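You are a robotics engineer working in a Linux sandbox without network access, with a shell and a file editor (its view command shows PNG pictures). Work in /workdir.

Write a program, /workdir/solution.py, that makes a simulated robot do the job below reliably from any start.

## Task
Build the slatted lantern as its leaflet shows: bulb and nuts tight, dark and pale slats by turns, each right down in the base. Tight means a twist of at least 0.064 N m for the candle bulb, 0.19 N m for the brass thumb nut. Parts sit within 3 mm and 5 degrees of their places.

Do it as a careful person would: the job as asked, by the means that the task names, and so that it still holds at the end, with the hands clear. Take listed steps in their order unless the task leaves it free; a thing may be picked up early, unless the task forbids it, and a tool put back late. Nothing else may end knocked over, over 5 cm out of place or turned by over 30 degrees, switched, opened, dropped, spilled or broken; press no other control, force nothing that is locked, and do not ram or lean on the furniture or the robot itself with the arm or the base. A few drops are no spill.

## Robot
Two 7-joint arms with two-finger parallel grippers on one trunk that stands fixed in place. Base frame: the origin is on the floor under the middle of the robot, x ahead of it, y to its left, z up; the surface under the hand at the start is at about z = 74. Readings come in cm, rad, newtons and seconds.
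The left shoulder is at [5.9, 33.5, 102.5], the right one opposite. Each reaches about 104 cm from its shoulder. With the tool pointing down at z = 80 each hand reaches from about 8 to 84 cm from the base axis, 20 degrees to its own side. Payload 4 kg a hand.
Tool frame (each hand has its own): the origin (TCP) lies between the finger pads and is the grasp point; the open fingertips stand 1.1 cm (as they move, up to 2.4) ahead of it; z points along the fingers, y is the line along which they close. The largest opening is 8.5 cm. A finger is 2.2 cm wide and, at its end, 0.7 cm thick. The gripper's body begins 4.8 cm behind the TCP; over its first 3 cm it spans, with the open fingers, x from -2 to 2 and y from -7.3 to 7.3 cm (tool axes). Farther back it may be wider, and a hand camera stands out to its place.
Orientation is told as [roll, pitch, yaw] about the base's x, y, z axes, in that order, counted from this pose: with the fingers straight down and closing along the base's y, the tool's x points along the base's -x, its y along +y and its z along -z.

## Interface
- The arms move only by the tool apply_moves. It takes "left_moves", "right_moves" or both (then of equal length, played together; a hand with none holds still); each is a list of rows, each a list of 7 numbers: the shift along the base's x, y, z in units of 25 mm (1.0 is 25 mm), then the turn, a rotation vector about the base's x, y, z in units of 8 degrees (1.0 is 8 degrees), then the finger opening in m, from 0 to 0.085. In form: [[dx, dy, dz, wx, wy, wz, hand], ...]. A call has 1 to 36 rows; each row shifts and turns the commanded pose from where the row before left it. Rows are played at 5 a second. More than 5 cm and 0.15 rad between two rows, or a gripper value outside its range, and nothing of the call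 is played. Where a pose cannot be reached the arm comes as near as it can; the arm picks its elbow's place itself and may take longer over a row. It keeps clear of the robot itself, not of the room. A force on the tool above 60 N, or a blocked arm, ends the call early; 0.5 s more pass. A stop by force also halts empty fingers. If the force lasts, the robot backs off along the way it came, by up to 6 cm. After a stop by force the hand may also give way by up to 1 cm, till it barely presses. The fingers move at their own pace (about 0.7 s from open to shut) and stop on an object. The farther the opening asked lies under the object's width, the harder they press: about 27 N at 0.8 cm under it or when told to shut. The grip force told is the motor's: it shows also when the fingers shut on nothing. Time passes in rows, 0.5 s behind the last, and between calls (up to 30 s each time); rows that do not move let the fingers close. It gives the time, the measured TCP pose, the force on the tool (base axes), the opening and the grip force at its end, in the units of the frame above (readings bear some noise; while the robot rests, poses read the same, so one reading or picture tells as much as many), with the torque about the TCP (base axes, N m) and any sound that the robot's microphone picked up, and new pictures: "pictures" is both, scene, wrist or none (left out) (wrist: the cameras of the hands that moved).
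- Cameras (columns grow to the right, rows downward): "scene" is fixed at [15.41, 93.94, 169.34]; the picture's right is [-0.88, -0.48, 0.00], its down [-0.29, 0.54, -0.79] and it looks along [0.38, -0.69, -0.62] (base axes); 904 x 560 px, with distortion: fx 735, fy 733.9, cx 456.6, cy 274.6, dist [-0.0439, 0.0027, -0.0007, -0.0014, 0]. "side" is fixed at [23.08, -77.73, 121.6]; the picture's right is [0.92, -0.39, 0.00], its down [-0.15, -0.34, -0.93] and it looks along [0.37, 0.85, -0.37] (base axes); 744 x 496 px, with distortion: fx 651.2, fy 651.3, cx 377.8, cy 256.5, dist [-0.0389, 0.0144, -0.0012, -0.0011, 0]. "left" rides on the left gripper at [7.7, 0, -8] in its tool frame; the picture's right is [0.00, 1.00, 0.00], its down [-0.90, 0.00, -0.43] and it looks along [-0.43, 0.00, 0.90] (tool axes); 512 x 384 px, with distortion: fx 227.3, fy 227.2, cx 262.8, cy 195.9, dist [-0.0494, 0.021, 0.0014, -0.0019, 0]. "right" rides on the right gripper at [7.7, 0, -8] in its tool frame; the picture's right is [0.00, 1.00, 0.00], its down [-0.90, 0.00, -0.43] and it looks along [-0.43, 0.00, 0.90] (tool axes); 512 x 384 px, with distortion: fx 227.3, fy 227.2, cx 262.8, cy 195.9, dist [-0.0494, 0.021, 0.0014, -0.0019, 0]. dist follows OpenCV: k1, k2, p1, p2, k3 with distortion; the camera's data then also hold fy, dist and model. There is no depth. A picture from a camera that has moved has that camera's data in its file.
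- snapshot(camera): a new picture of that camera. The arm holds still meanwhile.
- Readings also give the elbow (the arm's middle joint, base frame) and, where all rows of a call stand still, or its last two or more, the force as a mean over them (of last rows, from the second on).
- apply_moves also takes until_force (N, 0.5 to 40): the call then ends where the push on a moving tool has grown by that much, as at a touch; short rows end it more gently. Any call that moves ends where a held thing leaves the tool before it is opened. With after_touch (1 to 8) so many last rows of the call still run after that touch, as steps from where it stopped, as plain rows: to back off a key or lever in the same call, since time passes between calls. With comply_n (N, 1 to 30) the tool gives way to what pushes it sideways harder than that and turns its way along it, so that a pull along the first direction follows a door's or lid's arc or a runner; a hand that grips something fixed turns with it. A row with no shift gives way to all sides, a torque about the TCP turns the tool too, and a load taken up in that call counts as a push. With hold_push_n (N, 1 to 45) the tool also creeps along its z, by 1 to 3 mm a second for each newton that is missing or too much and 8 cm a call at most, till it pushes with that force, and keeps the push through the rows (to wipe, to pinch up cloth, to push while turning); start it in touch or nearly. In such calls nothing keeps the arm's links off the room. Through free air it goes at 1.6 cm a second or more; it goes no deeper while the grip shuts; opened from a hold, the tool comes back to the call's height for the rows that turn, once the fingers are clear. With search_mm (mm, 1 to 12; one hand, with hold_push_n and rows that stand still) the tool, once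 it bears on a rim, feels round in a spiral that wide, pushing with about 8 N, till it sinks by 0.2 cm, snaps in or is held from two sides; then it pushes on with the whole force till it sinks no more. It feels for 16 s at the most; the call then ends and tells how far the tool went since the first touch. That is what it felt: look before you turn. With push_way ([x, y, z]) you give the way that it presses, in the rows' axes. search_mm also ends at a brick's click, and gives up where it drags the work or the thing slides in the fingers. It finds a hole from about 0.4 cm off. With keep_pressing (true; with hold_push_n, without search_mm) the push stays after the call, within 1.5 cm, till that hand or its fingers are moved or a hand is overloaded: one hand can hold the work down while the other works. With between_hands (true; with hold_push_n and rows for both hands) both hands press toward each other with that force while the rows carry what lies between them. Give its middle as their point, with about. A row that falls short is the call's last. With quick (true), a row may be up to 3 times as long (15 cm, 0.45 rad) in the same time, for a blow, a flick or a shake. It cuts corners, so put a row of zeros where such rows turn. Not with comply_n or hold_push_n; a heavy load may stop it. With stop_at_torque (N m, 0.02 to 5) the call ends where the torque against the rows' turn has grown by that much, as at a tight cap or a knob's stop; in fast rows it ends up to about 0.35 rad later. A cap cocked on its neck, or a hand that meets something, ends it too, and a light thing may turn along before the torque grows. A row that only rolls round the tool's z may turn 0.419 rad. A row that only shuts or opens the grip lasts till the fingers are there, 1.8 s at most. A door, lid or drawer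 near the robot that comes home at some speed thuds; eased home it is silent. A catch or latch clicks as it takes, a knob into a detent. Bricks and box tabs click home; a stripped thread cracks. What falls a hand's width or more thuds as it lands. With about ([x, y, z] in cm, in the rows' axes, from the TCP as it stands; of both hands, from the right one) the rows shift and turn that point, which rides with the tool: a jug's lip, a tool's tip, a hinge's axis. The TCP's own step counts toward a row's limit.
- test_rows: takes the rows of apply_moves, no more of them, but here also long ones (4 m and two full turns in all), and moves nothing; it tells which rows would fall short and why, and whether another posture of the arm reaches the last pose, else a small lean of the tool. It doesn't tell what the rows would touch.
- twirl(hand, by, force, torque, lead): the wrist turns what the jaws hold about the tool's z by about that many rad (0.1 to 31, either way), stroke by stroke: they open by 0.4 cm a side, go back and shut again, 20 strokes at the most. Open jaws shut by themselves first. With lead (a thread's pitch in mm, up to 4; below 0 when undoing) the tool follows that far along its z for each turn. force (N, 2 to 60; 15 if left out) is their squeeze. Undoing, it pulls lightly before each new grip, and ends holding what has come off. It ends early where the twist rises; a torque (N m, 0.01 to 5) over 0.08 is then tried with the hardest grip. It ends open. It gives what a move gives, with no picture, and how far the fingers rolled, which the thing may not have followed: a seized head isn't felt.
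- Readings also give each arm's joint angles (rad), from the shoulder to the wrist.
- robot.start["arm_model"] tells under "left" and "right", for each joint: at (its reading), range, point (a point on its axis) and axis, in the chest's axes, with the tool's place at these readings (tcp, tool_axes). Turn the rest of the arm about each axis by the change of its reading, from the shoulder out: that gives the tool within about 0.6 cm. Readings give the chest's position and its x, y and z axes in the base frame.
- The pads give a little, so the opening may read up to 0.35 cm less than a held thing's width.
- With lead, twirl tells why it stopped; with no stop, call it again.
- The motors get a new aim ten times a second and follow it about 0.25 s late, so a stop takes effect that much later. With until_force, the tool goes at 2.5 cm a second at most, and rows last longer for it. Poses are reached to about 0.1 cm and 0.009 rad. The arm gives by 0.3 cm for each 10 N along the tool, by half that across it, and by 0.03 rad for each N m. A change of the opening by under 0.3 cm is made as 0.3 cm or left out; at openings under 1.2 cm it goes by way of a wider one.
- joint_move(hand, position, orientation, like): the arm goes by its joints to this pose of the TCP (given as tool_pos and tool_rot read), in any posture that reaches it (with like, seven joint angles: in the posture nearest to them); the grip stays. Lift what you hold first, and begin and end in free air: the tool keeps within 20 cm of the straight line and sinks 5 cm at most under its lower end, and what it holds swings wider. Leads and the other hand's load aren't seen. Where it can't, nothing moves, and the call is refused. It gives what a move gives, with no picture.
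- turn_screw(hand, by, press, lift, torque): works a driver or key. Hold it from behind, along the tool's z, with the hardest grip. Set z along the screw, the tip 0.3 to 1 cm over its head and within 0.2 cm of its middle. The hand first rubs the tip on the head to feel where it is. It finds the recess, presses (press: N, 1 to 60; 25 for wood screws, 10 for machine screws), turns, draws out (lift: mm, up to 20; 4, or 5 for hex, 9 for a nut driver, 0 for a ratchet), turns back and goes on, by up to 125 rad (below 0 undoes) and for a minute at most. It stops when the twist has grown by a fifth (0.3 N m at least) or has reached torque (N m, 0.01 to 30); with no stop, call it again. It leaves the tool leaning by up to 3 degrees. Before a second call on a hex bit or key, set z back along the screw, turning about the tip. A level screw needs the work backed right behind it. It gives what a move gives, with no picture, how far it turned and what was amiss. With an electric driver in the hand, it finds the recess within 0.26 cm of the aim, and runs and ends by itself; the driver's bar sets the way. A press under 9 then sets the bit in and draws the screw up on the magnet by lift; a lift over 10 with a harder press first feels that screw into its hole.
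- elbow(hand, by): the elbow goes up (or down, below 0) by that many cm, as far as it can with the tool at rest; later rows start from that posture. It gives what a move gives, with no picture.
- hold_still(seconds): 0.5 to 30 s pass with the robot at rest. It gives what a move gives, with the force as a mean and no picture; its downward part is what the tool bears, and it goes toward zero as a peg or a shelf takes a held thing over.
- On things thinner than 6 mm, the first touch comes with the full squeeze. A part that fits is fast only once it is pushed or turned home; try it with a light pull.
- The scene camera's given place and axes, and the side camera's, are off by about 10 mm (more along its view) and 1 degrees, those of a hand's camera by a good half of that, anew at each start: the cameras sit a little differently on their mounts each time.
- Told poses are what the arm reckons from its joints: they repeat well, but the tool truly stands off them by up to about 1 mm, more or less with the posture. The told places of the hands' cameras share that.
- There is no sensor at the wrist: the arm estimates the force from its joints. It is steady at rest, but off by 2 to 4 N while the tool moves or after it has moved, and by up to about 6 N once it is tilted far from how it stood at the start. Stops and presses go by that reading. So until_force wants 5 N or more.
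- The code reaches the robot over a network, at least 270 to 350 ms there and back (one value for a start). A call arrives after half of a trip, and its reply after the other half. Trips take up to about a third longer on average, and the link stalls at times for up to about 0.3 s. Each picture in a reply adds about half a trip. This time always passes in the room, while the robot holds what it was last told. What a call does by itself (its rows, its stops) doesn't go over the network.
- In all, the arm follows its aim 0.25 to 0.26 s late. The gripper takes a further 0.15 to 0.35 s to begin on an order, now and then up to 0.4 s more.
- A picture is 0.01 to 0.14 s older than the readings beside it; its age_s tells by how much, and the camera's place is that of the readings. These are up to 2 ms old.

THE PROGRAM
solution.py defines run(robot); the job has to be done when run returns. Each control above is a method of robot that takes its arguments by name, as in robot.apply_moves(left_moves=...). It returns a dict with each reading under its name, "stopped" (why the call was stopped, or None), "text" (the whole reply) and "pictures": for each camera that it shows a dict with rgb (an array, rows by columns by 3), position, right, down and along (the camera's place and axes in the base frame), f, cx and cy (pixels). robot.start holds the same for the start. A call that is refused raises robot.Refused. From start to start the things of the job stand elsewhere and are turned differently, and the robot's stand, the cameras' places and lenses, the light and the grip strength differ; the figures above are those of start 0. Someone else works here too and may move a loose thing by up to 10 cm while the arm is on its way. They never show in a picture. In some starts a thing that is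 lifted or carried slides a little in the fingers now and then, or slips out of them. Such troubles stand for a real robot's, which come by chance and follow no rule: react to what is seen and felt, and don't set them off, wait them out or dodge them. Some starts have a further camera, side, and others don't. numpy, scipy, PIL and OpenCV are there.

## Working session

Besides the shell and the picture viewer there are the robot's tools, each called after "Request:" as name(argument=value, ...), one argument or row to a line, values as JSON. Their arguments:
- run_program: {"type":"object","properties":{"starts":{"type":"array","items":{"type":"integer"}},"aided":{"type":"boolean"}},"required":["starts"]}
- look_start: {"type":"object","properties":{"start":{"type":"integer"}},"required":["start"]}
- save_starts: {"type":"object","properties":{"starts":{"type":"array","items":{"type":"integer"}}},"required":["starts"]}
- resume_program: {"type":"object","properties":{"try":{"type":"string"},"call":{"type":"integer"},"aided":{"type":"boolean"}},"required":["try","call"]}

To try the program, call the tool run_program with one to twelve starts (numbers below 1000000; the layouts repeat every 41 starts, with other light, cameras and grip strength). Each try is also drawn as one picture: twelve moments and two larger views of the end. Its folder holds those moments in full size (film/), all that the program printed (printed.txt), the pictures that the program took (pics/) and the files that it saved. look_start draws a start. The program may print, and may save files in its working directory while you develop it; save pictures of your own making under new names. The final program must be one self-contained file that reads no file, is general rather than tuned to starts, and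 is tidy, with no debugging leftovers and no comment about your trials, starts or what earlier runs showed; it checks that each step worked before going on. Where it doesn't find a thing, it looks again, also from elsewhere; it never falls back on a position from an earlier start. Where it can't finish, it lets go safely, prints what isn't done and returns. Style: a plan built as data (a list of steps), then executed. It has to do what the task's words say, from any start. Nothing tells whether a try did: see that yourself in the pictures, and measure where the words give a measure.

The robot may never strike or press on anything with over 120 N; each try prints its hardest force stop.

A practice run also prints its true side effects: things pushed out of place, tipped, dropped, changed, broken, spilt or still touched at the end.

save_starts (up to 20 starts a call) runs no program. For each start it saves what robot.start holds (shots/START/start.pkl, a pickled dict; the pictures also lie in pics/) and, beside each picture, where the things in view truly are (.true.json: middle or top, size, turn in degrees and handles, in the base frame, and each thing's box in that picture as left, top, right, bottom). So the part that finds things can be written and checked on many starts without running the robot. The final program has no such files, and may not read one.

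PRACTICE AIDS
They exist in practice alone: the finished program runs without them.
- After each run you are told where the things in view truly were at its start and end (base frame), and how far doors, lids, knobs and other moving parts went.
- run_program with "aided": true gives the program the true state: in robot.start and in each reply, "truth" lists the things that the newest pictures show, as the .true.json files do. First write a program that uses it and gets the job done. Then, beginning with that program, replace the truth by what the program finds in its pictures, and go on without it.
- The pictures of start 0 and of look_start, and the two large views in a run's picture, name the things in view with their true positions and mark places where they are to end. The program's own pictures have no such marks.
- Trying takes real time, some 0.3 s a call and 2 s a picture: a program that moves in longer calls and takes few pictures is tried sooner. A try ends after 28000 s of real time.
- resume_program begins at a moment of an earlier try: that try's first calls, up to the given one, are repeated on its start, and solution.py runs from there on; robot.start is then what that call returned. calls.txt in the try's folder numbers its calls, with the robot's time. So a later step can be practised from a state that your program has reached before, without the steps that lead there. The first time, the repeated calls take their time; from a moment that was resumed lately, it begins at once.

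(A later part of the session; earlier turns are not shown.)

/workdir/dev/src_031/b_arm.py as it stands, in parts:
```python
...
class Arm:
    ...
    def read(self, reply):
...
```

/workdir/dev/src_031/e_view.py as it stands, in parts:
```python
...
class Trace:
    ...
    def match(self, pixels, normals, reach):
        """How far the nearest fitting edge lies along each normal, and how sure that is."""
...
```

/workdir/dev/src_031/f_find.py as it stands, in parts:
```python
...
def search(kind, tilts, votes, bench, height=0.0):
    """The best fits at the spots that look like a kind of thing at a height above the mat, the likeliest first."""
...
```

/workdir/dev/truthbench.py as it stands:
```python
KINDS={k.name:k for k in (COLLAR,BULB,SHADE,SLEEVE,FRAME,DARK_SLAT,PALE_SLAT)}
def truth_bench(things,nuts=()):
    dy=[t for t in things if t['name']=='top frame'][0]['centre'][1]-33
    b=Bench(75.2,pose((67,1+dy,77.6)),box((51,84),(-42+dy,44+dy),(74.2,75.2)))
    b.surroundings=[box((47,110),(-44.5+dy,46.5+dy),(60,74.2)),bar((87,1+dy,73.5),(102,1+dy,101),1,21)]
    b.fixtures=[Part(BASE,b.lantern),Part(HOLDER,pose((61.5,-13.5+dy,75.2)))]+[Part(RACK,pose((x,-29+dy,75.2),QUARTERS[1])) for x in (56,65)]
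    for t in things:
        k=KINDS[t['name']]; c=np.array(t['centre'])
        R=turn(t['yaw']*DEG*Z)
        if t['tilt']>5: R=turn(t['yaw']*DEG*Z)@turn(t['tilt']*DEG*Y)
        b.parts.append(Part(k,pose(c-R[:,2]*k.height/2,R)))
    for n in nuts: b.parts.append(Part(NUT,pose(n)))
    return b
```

View /workdir/v/rs.png

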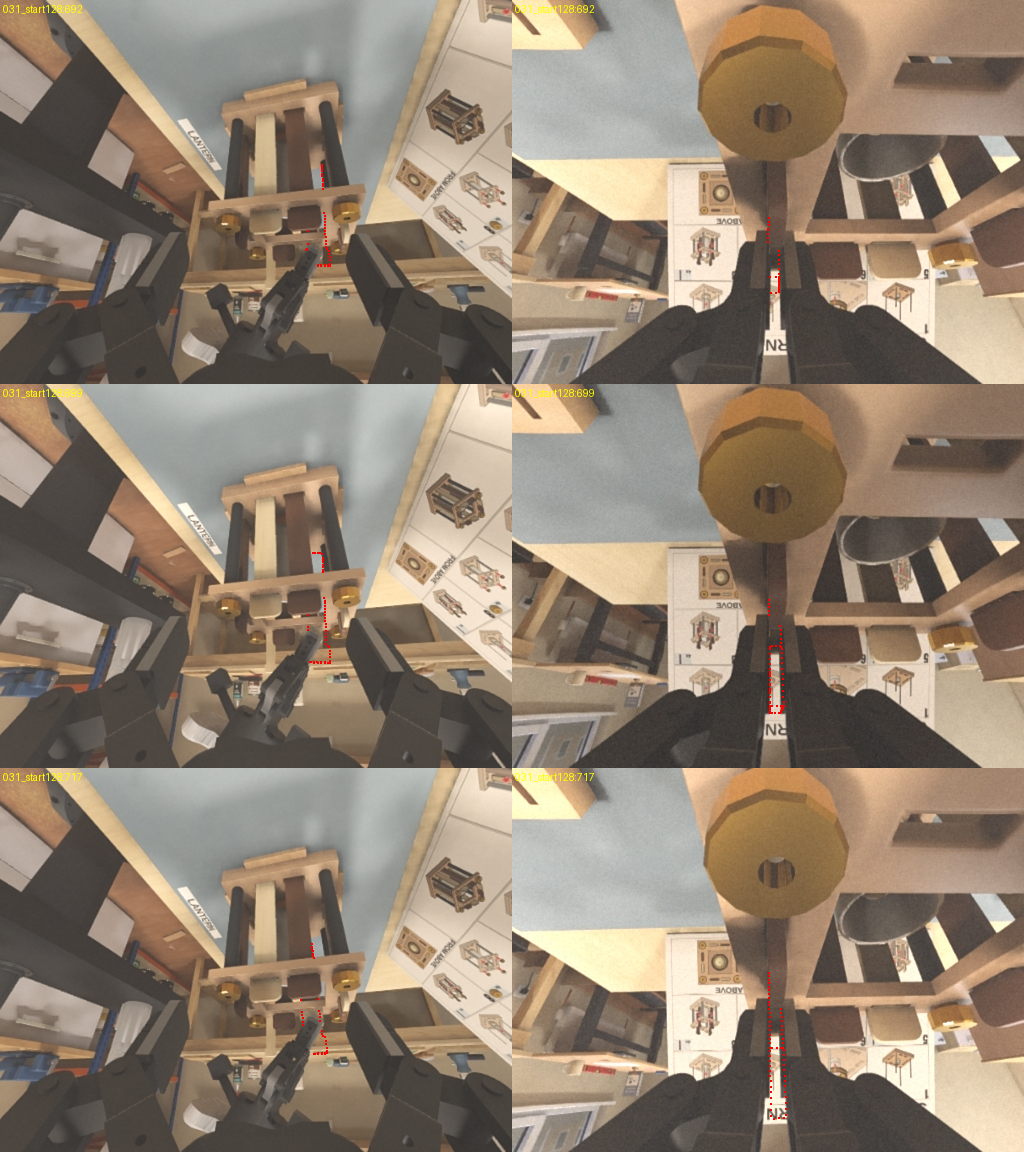

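```bash
cd /workdir/dev; cat > t73.py <<'E'
import re,glob,numpy as np
for f in sorted(glob.glob('/workdir/runs/0[123]*/moves.txt')):
    neg={'l':[], 'r':[]}; low=0; n=0
    for l in open(f):
        m=re.search(r' q \[([^]]*)\]',l)
        if not m: continue
        q=np.array(m.group(1).split(),float); w=l.split(); n+=1
        if q[5]<0: neg[w[3]].append(int(w[0]))
        low+= abs(q[5])<0.25
    if neg['l'] or neg['r'] or low: print(f.split('/')[3],n,'low',low,{k:(len(v),v[0],v[-1]) for k,v in neg.items() if v})
E
python t73.py; grep -l "out of reach" ../runs/0[23]*/moves.txt | while read f; do echo $f $(grep -c "out of reach" $f) $(grep -o "joint [0-9] at its end" $f | sort | uniq -c); done
```

```text
015_start12 157 low 2 {}
016_start15 805 low 5 {}
018_start16 305 low 4 {}
018_start18 298 low 1 {'r': (10, 147, 158)}
018_start4 318 low 7 {'r': (4, 150, 154)}
020_start121 717 low 1 {}
021_start125 753 low 2 {}
021_start83 645 low 1 {'r': (4, 675, 679)}
022_start166 624 low 9 {}
022_start90 660 low 4 {'l': (4, 400, 404)}
023_start101 635 low 2 {}
028_start108 553 low 2 {}
028_start111 620 low 1 {}
028_start113 577 low 4 {}
028_start261 597 low 6 {'l': (10, 475, 513)}
029_start110 551 low 2 {'l': (4, 338, 342)}
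029_start114 512 low 1 {}
029_start115 564 low 1 {}
029_start116 558 low 1 {}
031_start123 575 low 1 {'l': (10, 513, 529), 'r': (5, 586, 591)}
031_start128 646 low 8 {'r': (4, 538, 542)}
031_start135 561 low 9 {}
031_start163 588 low 1 {'r': (33, 634, 779)}
../runs/021_start125/moves.txt 2
../runs/021_start83/moves.txt 5
../runs/021_start85/moves.txt 3 3 joint 4 at its end
../runs/022_start90/moves.txt 1 1 joint 4 at its end
../runs/029_start122/moves.txt 1
../runs/031_start163/moves.txt 15 15 joint 7 at its end
```

```bash
cd /workdir/dev; cat > t74.py <<'E'
import re,glob,numpy as np,collections
R=collections.defaultdict(list)
for f in sorted(glob.glob('/workdir/runs/02[389]*/log.txt')+glob.glob('/workdir/runs/03[1-9]*/log.txt')):
    step=None; prev=''; L=open(f).read().split('\n')
    for l in L:
        m=re.match(r'STEP (\d+) .*?: (.*)',l)
        if m: step=m.group(2); first=True
        if ' watch ' in l: watch=re.search(r'\[.*lean \d+',l).group(0)
        if ' lower ' in prev and ' sight ' in l and step and 'slat' in step and first:
            first=False
            mv=np.array(re.search(r'moved \[([^]]*)\]',l).group(1).split(),float)
            R[step].append((f.split('/')[3],float(re.search(r'merit (\S+)',l).group(1)),float(re.search(r'agr (\S+)',l).group(1)),float(re.search(r'seen (\S+)',l).group(1)),mv,watch,'TOUCH' in prev, float(re.search(r'short (\S+)',prev).group(1))))
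        prev=l
for s,v in R.items():
    print(s,len(v),'merit',np.percentile([x[1] for x in v],[0,10,50]).round(2),'seen',np.percentile([x[3] for x in v],[0,10,50]).round(2))
    for x in v:
        if x[1]<0.42 or np.abs(x[4]).max()>0.4: print('    ',*x)
E
python t74.py
```

```text
dark slat into the far side 20 merit [0.42 0.46 0.54] seen [0.35 0.38 0.42]
dark slat into the left side 20 merit [0.52 0.53 0.66] seen [0.76 0.88 0.93]
dark slat into the right side 20 merit [0.45 0.47 0.54] seen [0.54 0.56 0.68]
     029_start110 0.57 0.57 0.7 [-0.11 -0.45 -0.04] [65.06  5.25 99.19] yaw -90 lean 35 True 0.19
     029_start114 0.59 0.59 0.83 [ 0.47 -0.23 -0.03] [65.    5.08 99.22] yaw -90 lean 35 True 1.62
dark slat into the near side 20 merit [0.48 0.51 0.56] seen [0.87 0.9  0.97]
     029_start115 0.48 0.48 1.2 [-0.17 -0.44 -0.07] [52.53 -1.98 98.88] yaw -30 lean 35 True 1.47
pale slat into the far side 19 merit [0.13 0.14 0.29] seen [0.27 0.29 0.37]
     023_start101 0.23 0.6 0.35 [ 0.03 -0.14  0.01] [ 61.78   5.54 105.41] yaw -15 lean 20 True 0.36
     023_start106 0.36 0.63 0.34 [0.07 0.05 0.04] [ 61.74  10.93 105.54] yaw -15 lean 20 True 0.51
     023_start96 0.35 0.66 0.27 [ 0.05 -0.05 -0.  ] [ 61.74   5.82 105.61] yaw -15 lean 20 False -0.31
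     028_start108 0.21 0.68 0.49 [ 0.04 -0.07 -0.03] [ 61.47   8.11 105.44] yaw 0 lean 20 True 0.56
     028_start111 0.34 0.54 0.34 [ 0.06 -0.    0.01] [ 61.84  10.49 105.4 ] yaw -15 lean 20 True 0.43
     028_start113 0.39 0.75 0.48 [ 0.07 -0.06  0.04] [ 61.54   8.08 105.6 ] yaw 0 lean 20 True 0.51
     028_start261 0.29 0.69 0.51 [ 0.   -0.07 -0.02] [ 61.3    3.16 105.66] yaw 0 lean 20 True 0.37
     029_start109 0.28 0.55 0.44 [ 0.02  0.36 -0.34] [ 62.14   5.8  105.45] yaw -15 lean 20 True 0.45
     029_start110 0.33 0.57 0.39 [ 0.07  0.3  -0.02] [63.25  5.43 99.04] yaw -15 lean 35 True 1.25
     029_start112 0.22 0.64 0.37 [0.07 0.04 0.03] [ 61.46   0.7  105.55] yaw -15 lean 20 False 0.09
     029_start114 0.21 0.55 0.27 [ 0.01  0.07 -0.01] [63.2   5.16 99.21] yaw -15 lean 35 False 0.23
     029_start115 0.13 0.59 0.31 [-0.03  0.22 -0.01] [52.53 -1.98 98.88] yaw -30 lean 35 True 0.36
     029_start116 0.13 0.63 0.3 [ 0.04 -0.04  0.  ] [62.92  4.84 99.21] yaw -15 lean 35 True 0.19
     031_start123 0.14 0.73 0.45 [0.11 0.01 0.04] [ 61.43   3.09 105.7 ] yaw 0 lean 20 False -0.37
     031_start127 0.19 0.52 0.43 [0.06 0.18 0.04] [ 62.01   5.71 105.32] yaw -15 lean 20 True 0.34
     031_start135 0.29 0.58 0.34 [ 0.13  0.09 -0.02] [63.05  9.95 99.02] yaw -15 lean 35 True 0.62
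     031_start136 0.36 0.6 0.37 [0.07 0.01 0.04] [ 61.77  15.72 105.45] yaw -15 lean 20 True 0.43
pale slat into the left side 19 merit [0.53 0.64 0.67] seen [0.49 0.82 0.86]
     023_start101 0.64 0.64 1.11 [-0.55  0.34 -0.03] [67.69 16.53 99.09] yaw -105 lean 35 True 1.52
     023_start106 0.68 0.68 0.97 [-0.73 -0.2   0.02] [67.89 21.49 99.07] yaw -105 lean 35 True 1.15
     029_start109 0.67 0.67 1.11 [-0.62  0.27 -0.06] [67.78 16.31 99.11] yaw -105 lean 35 True 1.54
pale slat into the right side 19 merit [0.1  0.11 0.13] seen [0.45 0.47 0.55]
     023_start101 0.12 0.51 0.63 [-0.23 -0.2   0.6 ] [ 68.81   9.99 102.08] yaw -90 lean 35 True 0.5
     023_start106 0.11 0.57 0.53 [-0.07  0.08  0.02] [68.42 10.34 99.18] yaw -90 lean 35 False -0.29
     023_start96 0.2 0.56 0.47 [0.   0.01 0.31] [69.    5.31 99.12] yaw -90 lean 35 False -0.01
     028_start111 0.23 0.54 0.6 [-0.04 -0.26  0.55] [ 68.99  15.32 102.04] yaw -90 lean 35 False -0.24
     028_start113 0.13 0.53 0.57 [-0.22 -0.06 -0.07] [ 69.1   15.16 101.92] yaw -90 lean 35 False 0.09
     028_start261 0.27 0.54 0.59 [ 2.4  -0.09  0.97] [67.8  16.52 98.92] yaw -105 lean 35 False 0.03
     029_start109 0.11 0.63 0.47 [-0.09 -0.15  0.03] [67.78 16.31 99.11] yaw -105 lean 35 False -0.23
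     029_start110 0.17 0.37 0.71 [ 2.44 -0.03  1.09] [67.89 16.33 99.43] yaw -105 lean 35 False -0.19
     029_start112 0.11 0.57 0.53 [-0.03  0.17  0.03] [67.81 11.3  99.01] yaw -105 lean 35 False 0.07
     029_start114 0.14 0.57 0.45 [-0.16 -0.28  0.03] [ 69.11  10.46 102.2 ] yaw -90 lean 35 False -0.3
     029_start115 0.17 0.5 0.52 [-0.13  0.05 -0.09] [66.13 -5.37 99.04] yaw -75 lean 35 False -0.09
     029_start116 0.18 0.52 0.64 [-0.1  -0.07  0.04] [68.74  5.05 99.01] yaw -90 lean 35 False 0.21
     029_start118 0.11 0.57 0.6 [0.1  0.01 0.06] [68.06 16.32 99.17] yaw -105 lean 35 False -0.29
     031_start123 0.11 0.62 0.47 [ 0.1  -0.16 -0.07] [ 68.92  10.5  102.23] yaw -90 lean 35 False 0.18
     031_start127 0.12 0.6 0.57 [-0.12 -0.1   0.03] [69.25  5.15 98.94] yaw -90 lean 35 False -0.25
     031_start128 0.22 0.44 0.57 [ 2.01 -0.05  0.89] [67.74 21.31 98.9 ] yaw -105 lean 35 False 0.02
     031_start135 0.11 0.55 0.55 [-0.08  0.01  0.06] [ 68.88  15.33 101.87] yaw -90 lean 35 False 0.09
     031_start136 0.1 0.6 0.46 [-0.09 -0.04  0.1 ] [ 68.8   20.93 101.96] yaw -90 lean 35 False -0.11
pale slat into the near side 18 merit [0.51 0.54 0.62] seen [0.79 0.83 0.9 ]
     029_start112 0.61 0.61 0.91 [0.44 0.21 0.09] [51.45 -8.7  99.11] yaw 15 lean 35 False -0.12
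     031_start123 0.56 0.56 1.1 [-0.21 -0.41 -0.22] [51.7   2.29 98.9 ] yaw -15 lean 35 True 1.46
```

```bash
cd /workdir/runs; for s in 132 133 134 117 119 120; do echo "== $s: $(ls 031_start$s | wc -l) files, $(ls 031_start$s/pics 2>/dev/null | wc -l) pics"; ls -lt --time-style=full-iso 031_start$s | head -3; tail -2 031_start$s/log.txt 2>/dev/null | cut -c1-200; done; ls -lt --time-style=full-iso 031_start127 | head -3; free -m
```

```text
== 132: 6 files, 36 pics
total 148
-rw-r--r-- 1 agent agent   2601 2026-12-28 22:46:33.938709181 +0000 moves.txt
drwxr-xr-x 2 agent agent   4096 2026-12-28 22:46:33.903994741 +0000 pics
STEP 0 call 0 t=0.0 real 0: find the parts
== 133: 7 files, 36 pics
total 260
-rw-r--r-- 1 agent agent 111534 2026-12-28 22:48:01.330712375 +0000 stock_0021.pkl
-rw-r--r-- 1 agent agent   2602 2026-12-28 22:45:49.966707574 +0000 moves.txt
STEP 0 call 0 t=0.0 real 0: find the parts
== 134: 6 files, 36 pics
total 148
-rw-r--r-- 1 agent agent   2607 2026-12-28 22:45:47.550707485 +0000 moves.txt
drwxr-xr-x 2 agent agent   4096 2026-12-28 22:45:47.509837077 +0000 pics
STEP 0 call 0 t=0.0 real 0: find the parts
== 117: 6 files, 36 pics
total 148
-rw-r--r-- 1 agent agent   2930 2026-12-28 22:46:37.090709296 +0000 moves.txt
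drwxr-xr-x 2 agent agent   4096 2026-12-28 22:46:37.027699705 +0000 pics
STEP 0 call 0 t=0.0 real 0: find the parts
== 119: 6 files, 36 pics
total 148
-rw-r--r-- 1 agent agent   2607 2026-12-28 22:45:40.558707230 +0000 moves.txt
drwxr-xr-x 2 agent agent   4096 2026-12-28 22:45:40.520559503 +0000 pics
STEP 0 call 0 t=0.0 real 0: find the parts
== 120: 11 files, 42 pics
total 356
-rw-r--r-- 1 agent agent   4163 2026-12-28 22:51:24.102719786 +0000 moves.txt
-rw-r--r-- 1 agent agent   1372 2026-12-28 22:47:59.986712326 +0000 log.txt
    sight 25 l brass collar: [73.76 15.42 75.12] ax [-0. -0.] tilt 0.0 hd 0.0 moved [0.12 0.06 0.01] 0.1deg merit 0.66 agr 0.80 seen 1.00 cpu 0.1
    sight 32 l brass collar: [66.98  0.85 95.12] ax [ 2.3 -1.4] tilt 2.6 hd 0.3 moved [-0.11 -0.1   0.05] 2.5deg merit 0.32 agr 0.58 seen 1.00 cpu 0.2
total 6000
drwxr-xr-x 2 agent agent    4096 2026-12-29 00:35:51.826948866 +0000 film
-rw-r--r-- 1 agent agent   33226 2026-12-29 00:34:37.954946166 +0000 log.txt
               total        used        free      shared  buff/cache   available
Mem:            3984         377        3412          13         440        3607
Swap:              0           0           0
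```

```bash
cd /workdir/dev; cat off.py; cat x_nut.py; cat x_a.py; cat stub.py | head -150
```

```text
import pickle,sys,json,glob,time,os
for f in sorted(glob.glob('/workdir/dev/'+os.environ.get('SRC','src')+'/[a-z]_*.py')): exec(compile(open(f).read(),f,'exec'))
exec(open('/workdir/dev/truthbench.py').read())
from PIL import Image, ImageDraw
np.set_printoptions(precision=2,suppress=True,linewidth=200)
def things(s):
    th={}
    for f in glob.glob(f'/workdir/shots/{s%41}/pics/*.true.json'):
        for t in json.load(open(f))['things']: th[(t['name'],tuple(t['centre']))]=t
    return list(th.values())
def loadview(f,lens=np.eye(4),opening=8.5):
    f=f.replace('.png',''); d=json.load(open(f+'.json')); d['rgb']=np.array(Image.open(f+'.png').convert('RGB'))
    v=View(d,lens); v.name=f; v.opening=opening; rescreen(v); return v
def rescreen(v):
    tool=v.told@inverse(CAMERA_MOUNT); v.screens=[s.at(tool) for s,_ in hand_solids(v.opening)[:14]]
def survey(run):
    out=[];L={}
    for side in ('left','right'):
        V=[loadview(f) for f in sorted(glob.glob(f'/workdir/runs/{run}/pics/*_{side}.png'))[1:8]]
        c=f'/workdir/dev/cache/{run}_{side}.npy'
        if os.path.exists(c): e=np.load(c); e=e if e.ndim==2 else pose(e[:3],turn(e[3:]))
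        else: e=calibrate(V); np.save(c,e)
        for v in V: v.place=v.told@e
        for v in V: v.side=side
        out+=V;L[side]=e
    return out,L
def overlay(view,items,zoom=4,pad=12,solids=(),size=None):
    P=[]
    for kind,place in items:
        t=Trace(kind,place,view,solids)
        if len(t.points): P.append(t.laid(place)[1])
    if not P: return None
    P=np.vstack(P); lo=np.floor(P.min(0)-pad).astype(int); hi=np.ceil(P.max(0)+pad).astype(int)
    if size: zoom=size/(hi-lo).max()
    im=Image.fromarray(view.rgb).crop((*lo,*hi)); im=im.resize((int(im.width*zoom),int(im.height*zoom)),Image.BICUBIC); d=ImageDraw.Draw(im)
    for p in (P-lo+0.5)*zoom: d.rectangle([p[0]-.6,p[1]-.6,p[0]+.6,p[1]+.6],fill=(255,0,0))
    return im
def sheet(ims,out,cols):
    ims=[i for i in ims if i is not None]
    w=max(i.width for i in ims);h=max(i.height for i in ims)
    W=Image.new('RGB',(cols*w,((len(ims)+cols-1)//cols)*h))
    for k,i in enumerate(ims):W.paste(i,((k%cols)*w,(k//cols)*h))
    W.save('/workdir/v/'+out)
def desc(T):
    s,y=swing_and_yaw(T[:3,:3]); return f'{T[:3,3].round(1)} yaw {y/DEG:.0f} lean {length(s)/DEG:.0f}'
RUNS=[f'006_start{s}' for s in (0,6,19,22)]+[f'013_start{s}' for s in (42,43,48,51,52,54,62,66,74,76,80,81)]
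def truth_of_run(run):
    return things(int(run.split('start')[1]))
T81=[('brass collar',(51.7,32.1,75.9),0,0),('opal shade',(67.2,20.1,80.7),0,0),('candle bulb',(65.7,-14.3,77.0),71,98)]
_things=things
def things(s):
    if s%41!=40: return _things(s)
    return [t for t in _things(4) if t['name'] not in [n for n,*_ in T81]]+[dict(name=n,centre=list(c),yaw=y,tilt=t) for n,c,y,t in T81]
def survey2(run):
    V,L=survey(run)
    for W in (V[:7],V[7:]):
        m=mat_colour(W,75)
        for v in W: v.white=m
    return V,L

def vec(T): return np.r_[T[:3,3],turn_vector(T[:3,:3])/DEG]
def survey3(run):
    V,L=survey2(run); M=np.load(f'/workdir/dev/cache/{run}_true.npy')
    for k,v in enumerate(V): v.place=v.told@M[k//7]
    return V
def agree(kind,place,views,solids,reach=3,sig=1.3):
    a=w=0
    for t in traces(kind,place,views,solids):
        _,px,n=t.laid(place); o,s=t.match(px,n,reach); a+=(t.weight*s*np.exp(-(o/sig)**2)).sum(); w+=t.weight.sum()
    return a/(w+1e-6)
def csearch(f,p,steps,rounds=3):
    p=dict(p); best=f(p)
    for r in range(rounds):
        for k in steps:
            for d in (1,-1):
                while True:
                    q=dict(p); q[k]+=d*steps[k]/2**r; v=f(q)
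                    if v>best: best,p=v,q
                    else: break
        print({k:round(float(v),3) for k,v in p.items()},round(best,3),flush=True)
    return p

CASE = ('029_start122', CALL)
def run(robot):
    global T0
    T0 = time.time(); sys.stdout = open('log.txt', 'w', buffering=1); p = Proxy(robot)
    cell = load_cell(f'/workdir/runs/{CASE[0]}/sight_{CASE[1]:03d}.pkl', p)['cell']; p.n = CASE[1]
    for a in cell.arms: a.reply = robot.start
    plan = make_plan(); seat = plan[14].seat; arm = cell.carrier(); part = arm.held.part
    try:
        cell.sight_held(arm)
        on = is_on_thread(cell, arm); print('on thread', on)
        if not on: insert(cell, arm, seat)
        withdraw(cell, arm)
        try: confirm(cell, part, seat.goal(cell.bench))
        except Trouble as e: print(e); recover(cell, seat)
        cell.number = 13
        for st in plan[14:LAST]: carry_out(cell, st)
    except Exception: traceback.print_exc(file=sys.stdout)
    sys.stdout = sys.__stdout__; print(open('log.txt').read()[-5000:]); print(''.join(l[:170] + '\n' for l in open('moves.txt').read().split('\n')[:16]))
CALL, LAST = 506, 16
# kinematic dry run of the plan on saved surveys
exec(open("off.py").read())
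import types,copy
class Refused(Exception): pass
class Fake:
    Refused=Refused
    def __init__(s,start):
        s.start=start; s.t=0; s.calls=0; s.pics=0; s.strokes=0
    def bind(s,cell):
        s.cell=cell; s.T={a.side:a.tool.copy() for a in cell.arms}; s.op={a.side:8.5 for a in cell.arms}; s.sq={a.side:0 for a in cell.arms}; s.q={a.side:a.joints[6] for a in cell.arms}
    def reply(s,stopped=None,text=''):
        r={'stopped':stopped,'text':text,'time':s.t,'fingers rolled':0.1}; s.calls+=1; s.t+=0.85
        for a in s.cell.arms:
            T=s.T[a.side]; j=np.zeros(7); j[6]=min(s.q[a.side],3.05)
            for k,v in dict(tool_pos=T[:3,3],tool_rot=Rotation.from_matrix(T[:3,:3]@DOWN).as_euler('xyz'),contact_force=[0,0,0],torque=[0,0,0],opening=s.op[a.side],finger_force=s.sq[a.side],elbow=a.elbow_for(T)).items(): r[f'{a.side}_{k}']=v
            r[f'{a.side}_joint angles']=j
        return r
    def apply_moves(s,left_moves=None,right_moves=None,**o):
        for a,rows in zip(s.cell.arms,(left_moves,right_moves)):
            if rows is None: continue
            assert 1<=len(rows)<=36
            for r in rows:
                T=s.T[a.side]; d=np.array(r[:3])*2.5; w=np.array(r[3:6])*8*DEG
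                rolls=length(d)<0.01 and length(np.cross(w,T[:3,2]))<1e-4
                assert length(d)<=5.001 and length(w)<=(0.45 if 'quick' in o else 0.1501),(d,w)
                T=s.T[a.side]=pose(T[:3,3]+d,turn(w)@T[:3,:3]); s.t+=max(0.2,length(w)/1.1,length(d)/2.5 if 'until_force' in o else 0)/(2 if left_moves and right_moves else 1)
                s.q[a.side]+=wrap(a.wrist_joints(T)[1]-s.q[a.side])
                if a.stretch(T)>73.3 or not -3.1<s.q[a.side]<3.55: print('   !! reach',a.side,desc(T),round(a.stretch(T),1),round(s.q[a.side],2))
                g=r[6]*100
                if length(d)+length(w)==0 and g<s.op[a.side]-0.3 and not s.sq[a.side]: s.op[a.side]=g+SQUEEZE if g>0 else 0.5; s.sq[a.side]=20; s.t+=1
                elif not s.sq[a.side] or g>s.op[a.side]: s.op[a.side]=g; s.sq[a.side]=0
                b=s.cell.other(a)
                if s.cell.bench and not MEET[0] and rb(a,[T],b,s.T[b.side])<0.5: print('   !! arms close',a.side,desc(T),desc(s.T[b.side]))
        if 'quick' in o and (left_moves or right_moves)[0][6]<0.024:
            s.strokes+=sum(length(np.array(r[3:6]))*8*DEG for r in (left_moves or right_moves))
            s.op['left' if left_moves else 'right']=2.4
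            if s.strokes>36: s.strokes=0; return s.reply('torque')
        return s.reply()
    def hold_still(s,seconds): s.t+=seconds; return s.reply()
    def twirl(s,hand,**o): s.t+=90; s.sq[hand]=0; s.op[hand]=4.3; return s.reply('x','torque asked for')
rb=room_between
def sight(self,part,arms,*a,**k):
    self.robot.pics+=len(arms); self.robot.t+=0.5*len(arms)
    if self.carrier() and part is self.carrier().held.part and len(arms)>1 and VERB: print('      sight',[desc(a.tool) for a in arms])
    return types.SimpleNamespace(merit=lambda:0.8,seen=1,is_there=lambda:True)
Cell.sight=sight
twist_borne=lambda *a:0.3
VERB=False
KINDS.update({k.name:k for k in (NUT,RACK,HOLDER,BASE)})
def bench_of(run):
    tb=truth_bench(truth_of_run(run)); lan,parts=pickle.load(open(f'cache/{run}.pkl','rb'))
    b=Bench(lan[2,3]-2.4,lan,tb.mat.at(pose((0,0,lan[2,3]-77.6)))); (near,right,_),(far,left,_)=b.mat.extent()
    b.surroundings=[box((near - 4.5, far + 30), (right - 3, left + 3), (0, b.floor - MAT_THICKNESS)),bar((far + 3.3, 0, b.floor - 1.5), (far + 18.3, 0, b.floor + 26), 1, 70)]
    for n,p in parts:
        k=KINDS[n]
        if k in KIT: b.parts.append(Part(k,p)); b.stands+=[s.at(p) for s in k.stand]
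        else: b.fixtures.append(Part(k,p,seat=p))
    return b
_pick=pick
def pick(cell,tr):
    print('    pick',tr.arm.side,desc(tr.pick),'held',desc(inverse(tr.held.offset)),'open',tr.opening,'cost %.2f'%tr.cost); _pick(cell,tr)
_ins=insert
def insert(cell,arm,seat):
    _ins(cell,arm,seat); print('    put ',desc(arm.tool),'| watch',desc(cell.other(arm).tool))
    arm.held.part.place=seat.goal(cell.bench)
MEET=[0]
_ho=hand_over
def hand_over(cell,choice,interim):
    MEET[0]=1; t=time.time(); r=_ho(cell,choice,interim); MEET[0]=0; print('    handover',r,len(choice),'cpu %.1f'%(time.time()-t)); return r
_bh=best_handover
def best_handover(g,t,b,c):
    r=_bh(g,t,b,c)
    if r: print('    meet',g.side,desc(r[0]),'| take',desc(r[1]),'| grip',desc(inverse(r[2].offset)),r[2].width)
    return r
_bs=best_stroke
def best_stroke(*a):
    arm,st=_bs(*a); print('    stroke',arm and arm.side,len(st)-1,st and desc(st[0])); return arm,st
_bsh=best_shove
def best_shove(arms,b,part):
    t=time.time(); arm,op,path=_bsh(arms,b,part) or (None,None,None); print('cpu',time.time()-t); print('    shove',arm and (arm.side,desc(path[0]),(path[-1]-path[0])[:3,3]))
    if arm: d=(path[-1]-path[0])[:3,3]; part.after=shifted(part.place,d-1.3*unit(d))
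    return arm and (arm,op,path)
def survey(self,hints=()):
    for p in self.bench.parts:
        if hasattr(p,'after'): p.place=p.after; del p.after
    for a in self.arms: a.set_grip(8.5)
Cell.survey=survey
def dry(run,skip_bulb=False,only=None):
    s=int(run.split('start')[1]); r=Fake(pickle.load(open(f'/workdir/shots/{s%41%40}/start.pkl','rb'))); cell=Cell(r); r.bind(cell); cell.bench=bench_of(run); cell.surveys=2
    if skip_bulb: cell.bench.all(BULB)[0].place=cell.bench.all(HOLDER)[0].place@pose(.3*Z)
    print('=====',run,cell.bench.lantern[:3,3])
    for st in make_plan()[1:only]:
        t0=time.time(); t1=r.t; print(' ',st.title)
        try: st.action(cell,st.seat)
        except Trouble as e: print('  TROUBLE',e); return
        print(f'      cpu {time.time()-t0:.1f} sim {r.t-t1:.0f}',flush=True)
    print('TOTAL',round(r.t),r.calls,r.pics)
if __name__=='__main__':
    for run in RUNS:
        if run.split('start')[1] in sys.argv[1:]: dry(run,'skip' in sys.argv,4 if 'bulb' in sys.argv else None)
```

```bash
cd /workdir/dev; cat src/a_geom.py; grep -l "stock_" *.py
```

```text
"""Builds the slatted lantern with two arms, in the leaflet's order.

Both hand cameras sweep the table, and the known shapes of the kit are fitted to the edges in their pictures.
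Each part is then picked up, lined up by sight while the idle hand watches, lowered by touch and checked in its
place. The bulb and the nuts are turned till they bear a measured twist. After any trouble the hands get clear,
the table is surveyed anew and the step is tried again.

The plan is the list of steps in make_plan; run executes it.
"""

import math
from dataclasses import dataclass, field, replace
from functools import cached_property, lru_cache
from itertools import combinations, islice, product, takewhile

import cv2
import numpy as np
from scipy import ndimage
from scipy.optimize import least_squares
from scipy.spatial.transform import Rotation

# ----------------------------------------------------------------------------------------------
# Poses and solids. Lengths are in cm, angles in rad; a pose is a 4 x 4 matrix.
# ----------------------------------------------------------------------------------------------

DEG = math.pi / 180
X, Y, Z = np.eye(3)
DOWN = np.diag([-1.0, 1.0, -1.0])


class Trouble(Exception):
    """A step did not work out."""


def unit(v):
    v = np.asarray(v, float)
    return v / np.maximum(np.linalg.norm(v, axis=-1, keepdims=True), 1e-12)


def length(v):
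    return float(np.linalg.norm(v))


def wrap(angle, period=2 * math.pi):
    return (angle + period / 2) % period - period / 2


def turn(vector):
    return cv2.Rodrigues(np.asarray(vector, float))[0]


def turn_vector(matrix):
    return Rotation.from_matrix(matrix).as_rotvec()


def turn_between(a, b):
    """The smallest turn that takes direction a to direction b."""
    axis = np.cross(a, b)
    if length(axis) < 1e-9:
        return np.eye(3) if np.dot(a, b) > 0 else turn(math.pi * unit(np.cross(a, [0.3, 0.9, 0.1])))
    return turn(unit(axis) * math.atan2(length(axis), np.dot(a, b)))


def angle_between(a, b):
    return math.atan2(length(np.cross(a, b)), np.dot(a, b))


def pose(position=(0, 0, 0), axes=None):
    result = np.eye(4)
    result[:3, 3] = position
    if axes is not None:
        result[:3, :3] = axes
    return result


def inverse(p):
    return pose(-p[:3, :3].T @ p[:3, 3], p[:3, :3].T)


def carry(p, points):
    return np.asarray(points, float) @ p[:3, :3].T + p[:3, 3]


def shifted(p, shift):
    return pose(shift) @ p


def turned(p, vector, about):
    return pose(about, turn(vector)) @ pose(-np.asarray(about)) @ p


def gap_between(a, b):
    """Distance and angle between two poses."""
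    return length(a[:3, 3] - b[:3, 3]), length(turn_vector(a[:3, :3] @ b[:3, :3].T))


def heading(p):
    return math.atan2(p[1, 0], p[0, 0])


def tilt(p):
    return angle_between(p[:3, 2], Z)


def facing(yaw, lean):
    """Tool axes with the fingers leaning from straight down toward yaw; the camera trails."""
    return turn(yaw * Z) @ turn(-lean * Y) @ DOWN


@dataclass
class Solid:
    """A box, a cylinder along z or an ellipsoid, by its middle pose and its half sizes."""
    form: str
    place: np.ndarray
    half: np.ndarray
    bore: float = 0.0

    def at(self, p):
        return Solid(self.form, p @ self.place, self.half, self.bore)

    def distance(self, points):
        local = (points - self.place[:3, 3]) @ self.place[:3, :3]
        if self.form == "egg":
            size = np.linalg.norm(local / self.half, axis=-1)
            return size * (size - 1) / np.maximum(np.linalg.norm(local / self.half ** 2, axis=-1), 1e-9)
        if self.form == "box":
            out = np.abs(local) - self.half
        else:
            out = np.stack([np.hypot(local[..., 0], local[..., 1]) - self.half[0],
                            np.abs(local[..., 2]) - self.half[2]], -1)
        return np.linalg.norm(np.maximum(out, 0), axis=-1) + np.minimum(out.max(-1), 0)

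    def extent(self):
        reach = np.abs(self.place[:3, :3]) @ self.half
        return self.place[:3, 3] - reach, self.place[:3, 3] + reach

    def skin(self, spacing):
        """Points spread over the surface."""
        ticks = [np.linspace(-h, h, max(2, math.ceil(2 * h / spacing) + 1)) for h in self.half]
        if self.form == "box":
            points = np.stack(np.meshgrid(*ticks), -1).reshape(-1, 3)
            return carry(self.place, points[(np.abs(points) >= self.half - 1e-9).any(1)])
        count = 4 * max(2, math.ceil(math.pi / 2 * self.half[0] / spacing))
        angle, z = np.meshgrid(np.arange(count) * 2 * math.pi / count, ticks[2])
        radius = self.half[0] * (np.sqrt(np.maximum(1 - (z / self.half[2]) ** 2, 0)) if self.form == "egg" else 1)
        return carry(self.place, np.stack([radius * np.cos(angle), radius * np.sin(angle), z], -1).reshape(-1, 3))

    def blocks(self, eye, points, slack=0.08):
        """Which of the sight lines from the eye to the points pass through this solid."""
        half = np.maximum(self.half - slack, 0.02)
        start = (eye - self.place[:3, 3]) @ self.place[:3, :3] / half
        way = (points - eye) @ self.place[:3, :3] / half
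        enter, leave = np.zeros(len(points)), np.ones(len(points))
        round_axes = {"box": 0, "rod": 2, "egg": 3}[self.form]
        if round_axes:
            s, w = start[:round_axes], way[:, :round_axes]
            a, b = np.maximum((w * w).sum(1), 1e-12), w @ s
            root = np.sqrt(np.maximum(b * b - a * (s @ s - 1), 0))
            enter, leave = np.maximum(enter, (-b - root) / a), np.minimum(leave, (-b + root) / a)
        for k in range(round_axes, 3):
            w = np.where(np.abs(way[:, k]) < 1e-9, 1e-9, way[:, k])
            near, far = (-1 - start[k]) / w, (1 - start[k]) / w
            enter, leave = np.maximum(enter, np.minimum(near, far)), np.minimum(leave, np.maximum(near, far))
        blocked = leave > enter
        if self.bore:
            ends = [np.hypot(*(start[:2] + t[:, None] * way[:, :2]).T) * half[0] for t in (enter, leave)]
            blocked &= np.maximum(*ends) > self.bore + slack
        return blocked

    def outline(self, eye, spacing):
        """The edges that face the eye: points, directions, the way into the solid, and whether each is a contour."""
        eye, half, edges = carry(inverse(self.place), eye), self.half, []

        def ticks(size, least=1):
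            count = max(least, round(size / spacing))
            return (np.arange(count)[:, None] + 0.5) / count

        def add(points, along, inward, faces):
            columns = [np.broadcast_to(v, points.shape) for v in (points, along, inward, np.reshape(faces, (-1, 1)))]
            edges.append(np.stack(columns, 1)[columns[3][:, 0] > 0])

        if self.form == "box":
            for k, a, b in product(range(3), (-1, 1), (-1, 1)):
                u, v, w = np.roll(np.eye(3), -k, 0) * [[1], [a], [b]]
                if half[k] > 0.1:
                    add(half * (v + w + (2 * ticks(2 * half[k]) - 1) * u), u, -v - w,
                        sum(eye @ n > half @ np.abs(n) for n in (v, w)))
        else:
            angle = 2 * math.pi * ticks(2 * math.pi * half[0], 10)
            if self.form == "rod":
                out = np.cos(angle) * X + np.sin(angle) * Y
                for s in (-1, 1):
                    add(half * (out + s * Z), np.cross(Z, out), -out - s * Z,
                        (out @ eye > half[0]) + int(s * eye[2] > half[2]))
                    side = math.atan2(eye[1], eye[0]) + s * math.acos(min(half[0] / max(length(eye[:2]), 1e-6), 1))
                    flank = np.array([math.cos(side), math.sin(side), 0])
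                    add(half * (flank + (2 * ticks(2 * half[2]) - 1) * Z), Z, -flank,
                        int(half[2] > 0.1 and length(eye[:2]) > half[0]))
            else:
                angle = 2 * math.pi * ticks(math.pi * (half[0] + half[2]))
                ahead, far = unit(eye / half), length(eye / half)
                side = unit(np.cross(ahead, (0.01, 0.02, 1)))
                out = np.cos(angle) * side + np.sin(angle) * np.cross(ahead, side)
                add(half * (ahead / far + math.sqrt(max(1 - far ** -2, 0)) * out),
                    unit(half * np.cross(ahead, out)), -half * out, 1)
        edges, axes = np.concatenate(edges), self.place[:3, :3].T
        return carry(self.place, edges[:, 0]), edges[:, 1] @ axes, edges[:, 2] @ axes, edges[:, 3, 0] == 1


def box(x, y, z):
    """A box between two bounds along each axis."""
    bounds = np.array([x, y, z], float)
    return Solid("box", pose(bounds.mean(1)), np.abs(bounds[:, 1] - bounds[:, 0]) / 2)


def rod(radius, low, high, x=0.0, y=0.0, form="rod", bore=0.0):
    return Solid(form, pose((x, y, (low + high) / 2)), np.array([radius, radius, (high - low) / 2]), bore)


def bar(a, b, half_x, half_y, form="box"):
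    """A box or cylinder that runs from point a to point b."""
    a, b = np.asarray(a, float), np.asarray(b, float)
    return Solid(form, pose((a + b) / 2, turn_between(Z, unit(b - a))), np.array([half_x, half_y, length(b - a) / 2]))


def clearance(points, margins, solids, cap=1.5):
    """The least room, beyond their margins, between some points and some solids."""
    points = points.reshape(-1, 3)
    margins = np.resize(margins, len(points))
    reach = cap + margins.max()
    low, high = points.min(0) - reach, points.max(0) + reach
    least = cap
    for solid in solids:
        a, b = solid.extent()
        if (a > high).any() or (b < low).any():
            continue
        near = ((points > a - reach) & (points < b + reach)).all(1)
        if near.any():
            least = min(least, (solid.distance(points[near]) - margins[near]).min())
    return least

dbg.py
ed2.py
sk.py
t36.py
t61.py
```

```bash
cd /workdir/dev; cat > t76.py <<'E'
import re,glob,numpy as np
for f in sorted(glob.glob('/workdir/runs/0[123]*/moves.txt')):
    last={}; 
    for l in open(f):
        m=re.search(r' q \[([^]]*)\]',l)
        if not m: continue
        q=np.array(m.group(1).split(),float); w=l.split(); d=re.search(r'\[[^]]*\] yaw \S+ lean \d+',l).group(0)
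        cur=f'{w[0]} {w[3]} rows {w[4]} {d} q {q}'
        if w[3] in last and (last[w[3]][0][5]<0)!=(q[5]<0): print(f.split('/')[3],'FLIP' if q[5]<0 else 'back'); print('   ',last[w[3]][1]); print('   ',cur)
        last[w[3]]=q,cur
E
python t76.py | sed 's/\[ */[/g; s/  */ /g'
```

```text
018_start18 FLIP
 146 r rows 21 [63.77 -22.69 98.85] yaw -127 lean 30 q [-0.38 0.5 -0.62 1.63 0.09 0.61 0.76]
 147 r rows 21 [63.72 -31.16 98.94] yaw 1 lean 59 q [0.77 0.49 0.95 2.25 0.54 -0.57 2.4 ]
018_start18 back
 158 r rows 1 [63.73 -31.11 109.12] yaw 0 lean 60 q [0.83 0.19 0.9 2.12 0.71 -0.2 2.35]
 161 r rows 12 [50.96 -19.91 108.02] yaw 25 lean 8 q [-0.11 0.57 -0.72 1.11 0.29 1.69 3.06]
018_start4 FLIP
 149 r rows 21 [63.91 -22.58 98.83] yaw -127 lean 30 q [-0.31 0.48 -0.52 1.63 0. 0.61 0.82]
 150 r rows 21 [63.86 -30.99 98.8 ] yaw 1 lean 59 q [0.77 0.5 0.95 2.26 0.52 -0.59 2.42]
018_start4 back
 154 r rows 1 [63.77 -31.05 93.71] yaw 0 lean 59 q [0.73 0.67 0.92 2.31 0.43 -0.77 2.42]
 155 r rows 11 [63.77 -31.03 113.4 ] yaw 0 lean 59 q [0.47 0.08 0.43 2. 0.73 0.05 2.37]
021_start83 FLIP
 623 r rows 11 [45. -43.95 103.01] yaw -30 lean 0 q [-0.06 0.25 0.28 1.63 -0.07 1.27 2.97]
 675 r rows 12 [63.03 -31.35 98.72] yaw 0 lean 60 q [0.36 0.37 0.38 2.27 0.11 -0.52 2.94]
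021_start83 back
 679 r rows 1 [63.18 -31.08 94.12] yaw 1 lean 59 q [0.5 0.54 0.56 2.32 0.18 -0.7 2.79]
 680 r rows 10 [63.17 -31.04 113.72] yaw 1 lean 59 q [0.79 0.07 0.77 2.01 0.36 0.05 2.76]
022_start90 FLIP
 398 l rows 24 [50.84 14.41 97.39] yaw -0 lean 30 q [0.72 0.23 0.19 2. 0.48 0.5 2.22]
 400 l rows 9 [50.86 14.37 81.67] yaw 0 lean 30 q [0.95 0.63 0.54 2.19 0.6 -0.06 1.97]
022_start90 back
 404 l rows 1 [51.11 14.29 77.84] yaw -0 lean 30 q [0.99 0.76 0.61 2.2 0.56 -0.2 1.95]
 405 l rows 11 [51.08 14.37 97.84] yaw -0 lean 30 q [0.72 0.23 0.19 1.98 0.46 0.52 2.25]
028_start261 FLIP
 473 l rows 31 [57.37 16. 97.55] yaw -180 lean 45 q [1.24 0.41 0.95 2.12 -0.3 0.04 -0.17]
 475 l rows 9 [57.37 16.59 81.7 ] yaw -180 lean 45 q [0.81 0.74 0.41 2.24 -0.28 -0.49 -0.3 ]
028_start261 back
 481 l rows 1 [57.34 16.59 84.38] yaw -180 lean 45 q [0.83 0.67 0.45 2.24 -0.3 -0.41 -0.25]
 482 l rows 7 [57.35 16.59 97.49] yaw -180 lean 45 q [1.22 0.4 0.94 2.12 -0.38 0.04 -0.07]
028_start261 FLIP
 507 l rows 33 [57.24 16.7 97.4 ] yaw -180 lean 45 q [1.14 0.37 0.82 2.12 0.99 0.06 -1.44]
 509 l rows 9 [57.36 16.68 81.79] yaw -180 lean 45 q [1.22 1. 1.07 2.25 0.61 -0.56 -1.41]
028_start261 back
 513 l rows 1 [57.39 16.83 77.76] yaw -180 lean 45 q [1.2 1.14 1.04 2.25 0.52 -0.68 -1.41]
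 514 l rows 11 [57.37 16.91 97.46] yaw -180 lean 45 q [1.13 0.37 0.81 2.12 0.99 0.06 -1.43]
029_start110 FLIP
 336 l rows 26 [52.1 22.57 97.7 ] yaw -0 lean 31 q [0.46 0.17 0.16 2.07 0.33 0.41 2.57]
 338 l rows 9 [52.07 22.48 81.95] yaw 0 lean 30 q [0.64 0.57 0.41 2.26 0.35 -0.15 2.44]
029_start110 back
 342 l rows 1 [52.08 22.53 78.06] yaw -0 lean 30 q [0.65 0.69 0.45 2.29 0.33 -0.3 2.44]
 343 l rows 11 [52.04 22.47 98.14] yaw -0 lean 30 q [0.43 0.17 0.12 2.05 0.33 0.44 2.57]
031_start123 FLIP
 511 l rows 19 [48.11 15.19 97.91] yaw -2 lean 31 q [0.46 0.17 -0.14 2.07 0.64 0.52 2.08]
 513 l rows 10 [48.15 15.25 80.73] yaw -2 lean 31 q [1.23 0.76 0.94 2.31 1.02 -0.37 1.49]
031_start123 back
 517 l rows 1 [47.98 15.23 76.97] yaw -2 lean 31 q [1.24 0.92 0.96 2.33 0.88 -0.51 1.56]
 518 l rows 12 [47.93 15.3 98.1 ] yaw -2 lean 31 q [0.46 0.16 -0.14 2.07 0.62 0.52 2.1 ]
031_start123 FLIP
 518 l rows 12 [47.93 15.3 98.1 ] yaw -2 lean 31 q [0.46 0.16 -0.14 2.07 0.62 0.52 2.1 ]
 519 l rows 27 [61.47 17.25 97.6 ] yaw 180 lean 60 q [1.32 0.71 1.2 2.24 0.37 -0.45 -1. ]
031_start123 back
 529 l rows 11 [61.38 17.04 97.33] yaw 180 lean 60 q [1.31 0.71 1.19 2.24 0.36 -0.45 -1. ]
 530 l rows 29 [63.16 17.02 97.55] yaw -0 lean 9 q [-0.11 0.76 -0.83 1.21 0.63 1.26 2.46]
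031_start123 FLIP
 585 r rows 22 [58.58 -24.45 102.3 ] yaw -149 lean 41 q [-0.72 0.33 -0.96 1.97 0.36 0.29 0.11]
 586 r rows 22 [63.38 -30.96 99.06] yaw 1 lean 59 q [0.87 0.55 1.1 2.27 0.63 -0.63 2.28]
031_start123 back
 591 r rows 1 [63.59 -30.66 94.17] yaw 1 lean 59 q [0.83 0.72 1.06 2.31 0.52 -0.8 2.29]
 592 r rows 11 [63.57 -30.66 113.84] yaw 1 lean 59 q [0.32 0.07 0.25 1.99 0.9 0.08 2.22]
031_start128 FLIP
 518 r rows 13 [65.76 1.65 101.59] yaw 15 lean 20 q [0.34 0.78 -0.58 0.95 0.59 1.2 2.56]
 538 r rows 8 [63.59 -26.17 97.45] yaw 1 lean 45 q [0.48 0.36 0.38 2.03 1.31 -0.02 1.68]
031_start128 back
 542 r rows 1 [63.49 -25.82 94.53] yaw 1 lean 45 q [0.83 0.52 0.85 2.08 1.11 -0.24 1.77]
 543 r rows 11 [63.45 -25.73 114.11] yaw 2 lean 45 q [-0.19 0.17 -0.48 1.68 0.5 0.59 2.6 ]
031_start163 FLIP
 633 r rows 27 [58.32 -39.55 104.29] yaw -176 lean 31 q [-0.77 0.3 -0.62 1.73 -0.12 0.69 0.36]
 634 r rows 26 [63.25 -30.47 98.83] yaw 2 lean 59 q [0.73 0.45 0.84 2.27 0.4 -0.54 2.58]
031_start163 back
 638 r rows 1 [63.21 -30.58 94.21] yaw 1 lean 59 q [0.71 0.61 0.83 2.31 0.33 -0.7 2.56]
 639 r rows 11 [63.25 -30.54 113.93] yaw 1 lean 59 q [0.93 0.08 0.89 2. 0.48 0.07 2.62]
031_start163 FLIP
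 726 r rows 22 [62.4 -8.68 98.99] yaw -137 lean 35 q [0.35 0.42 -0.1 1.71 0.2 0.41 0.16]
 727 r rows 22 [63.58 -20.71 100.36] yaw 2 lean 67 q [1.33 1.12 1.65 2.27 0.73 -0.87 1.59]
```

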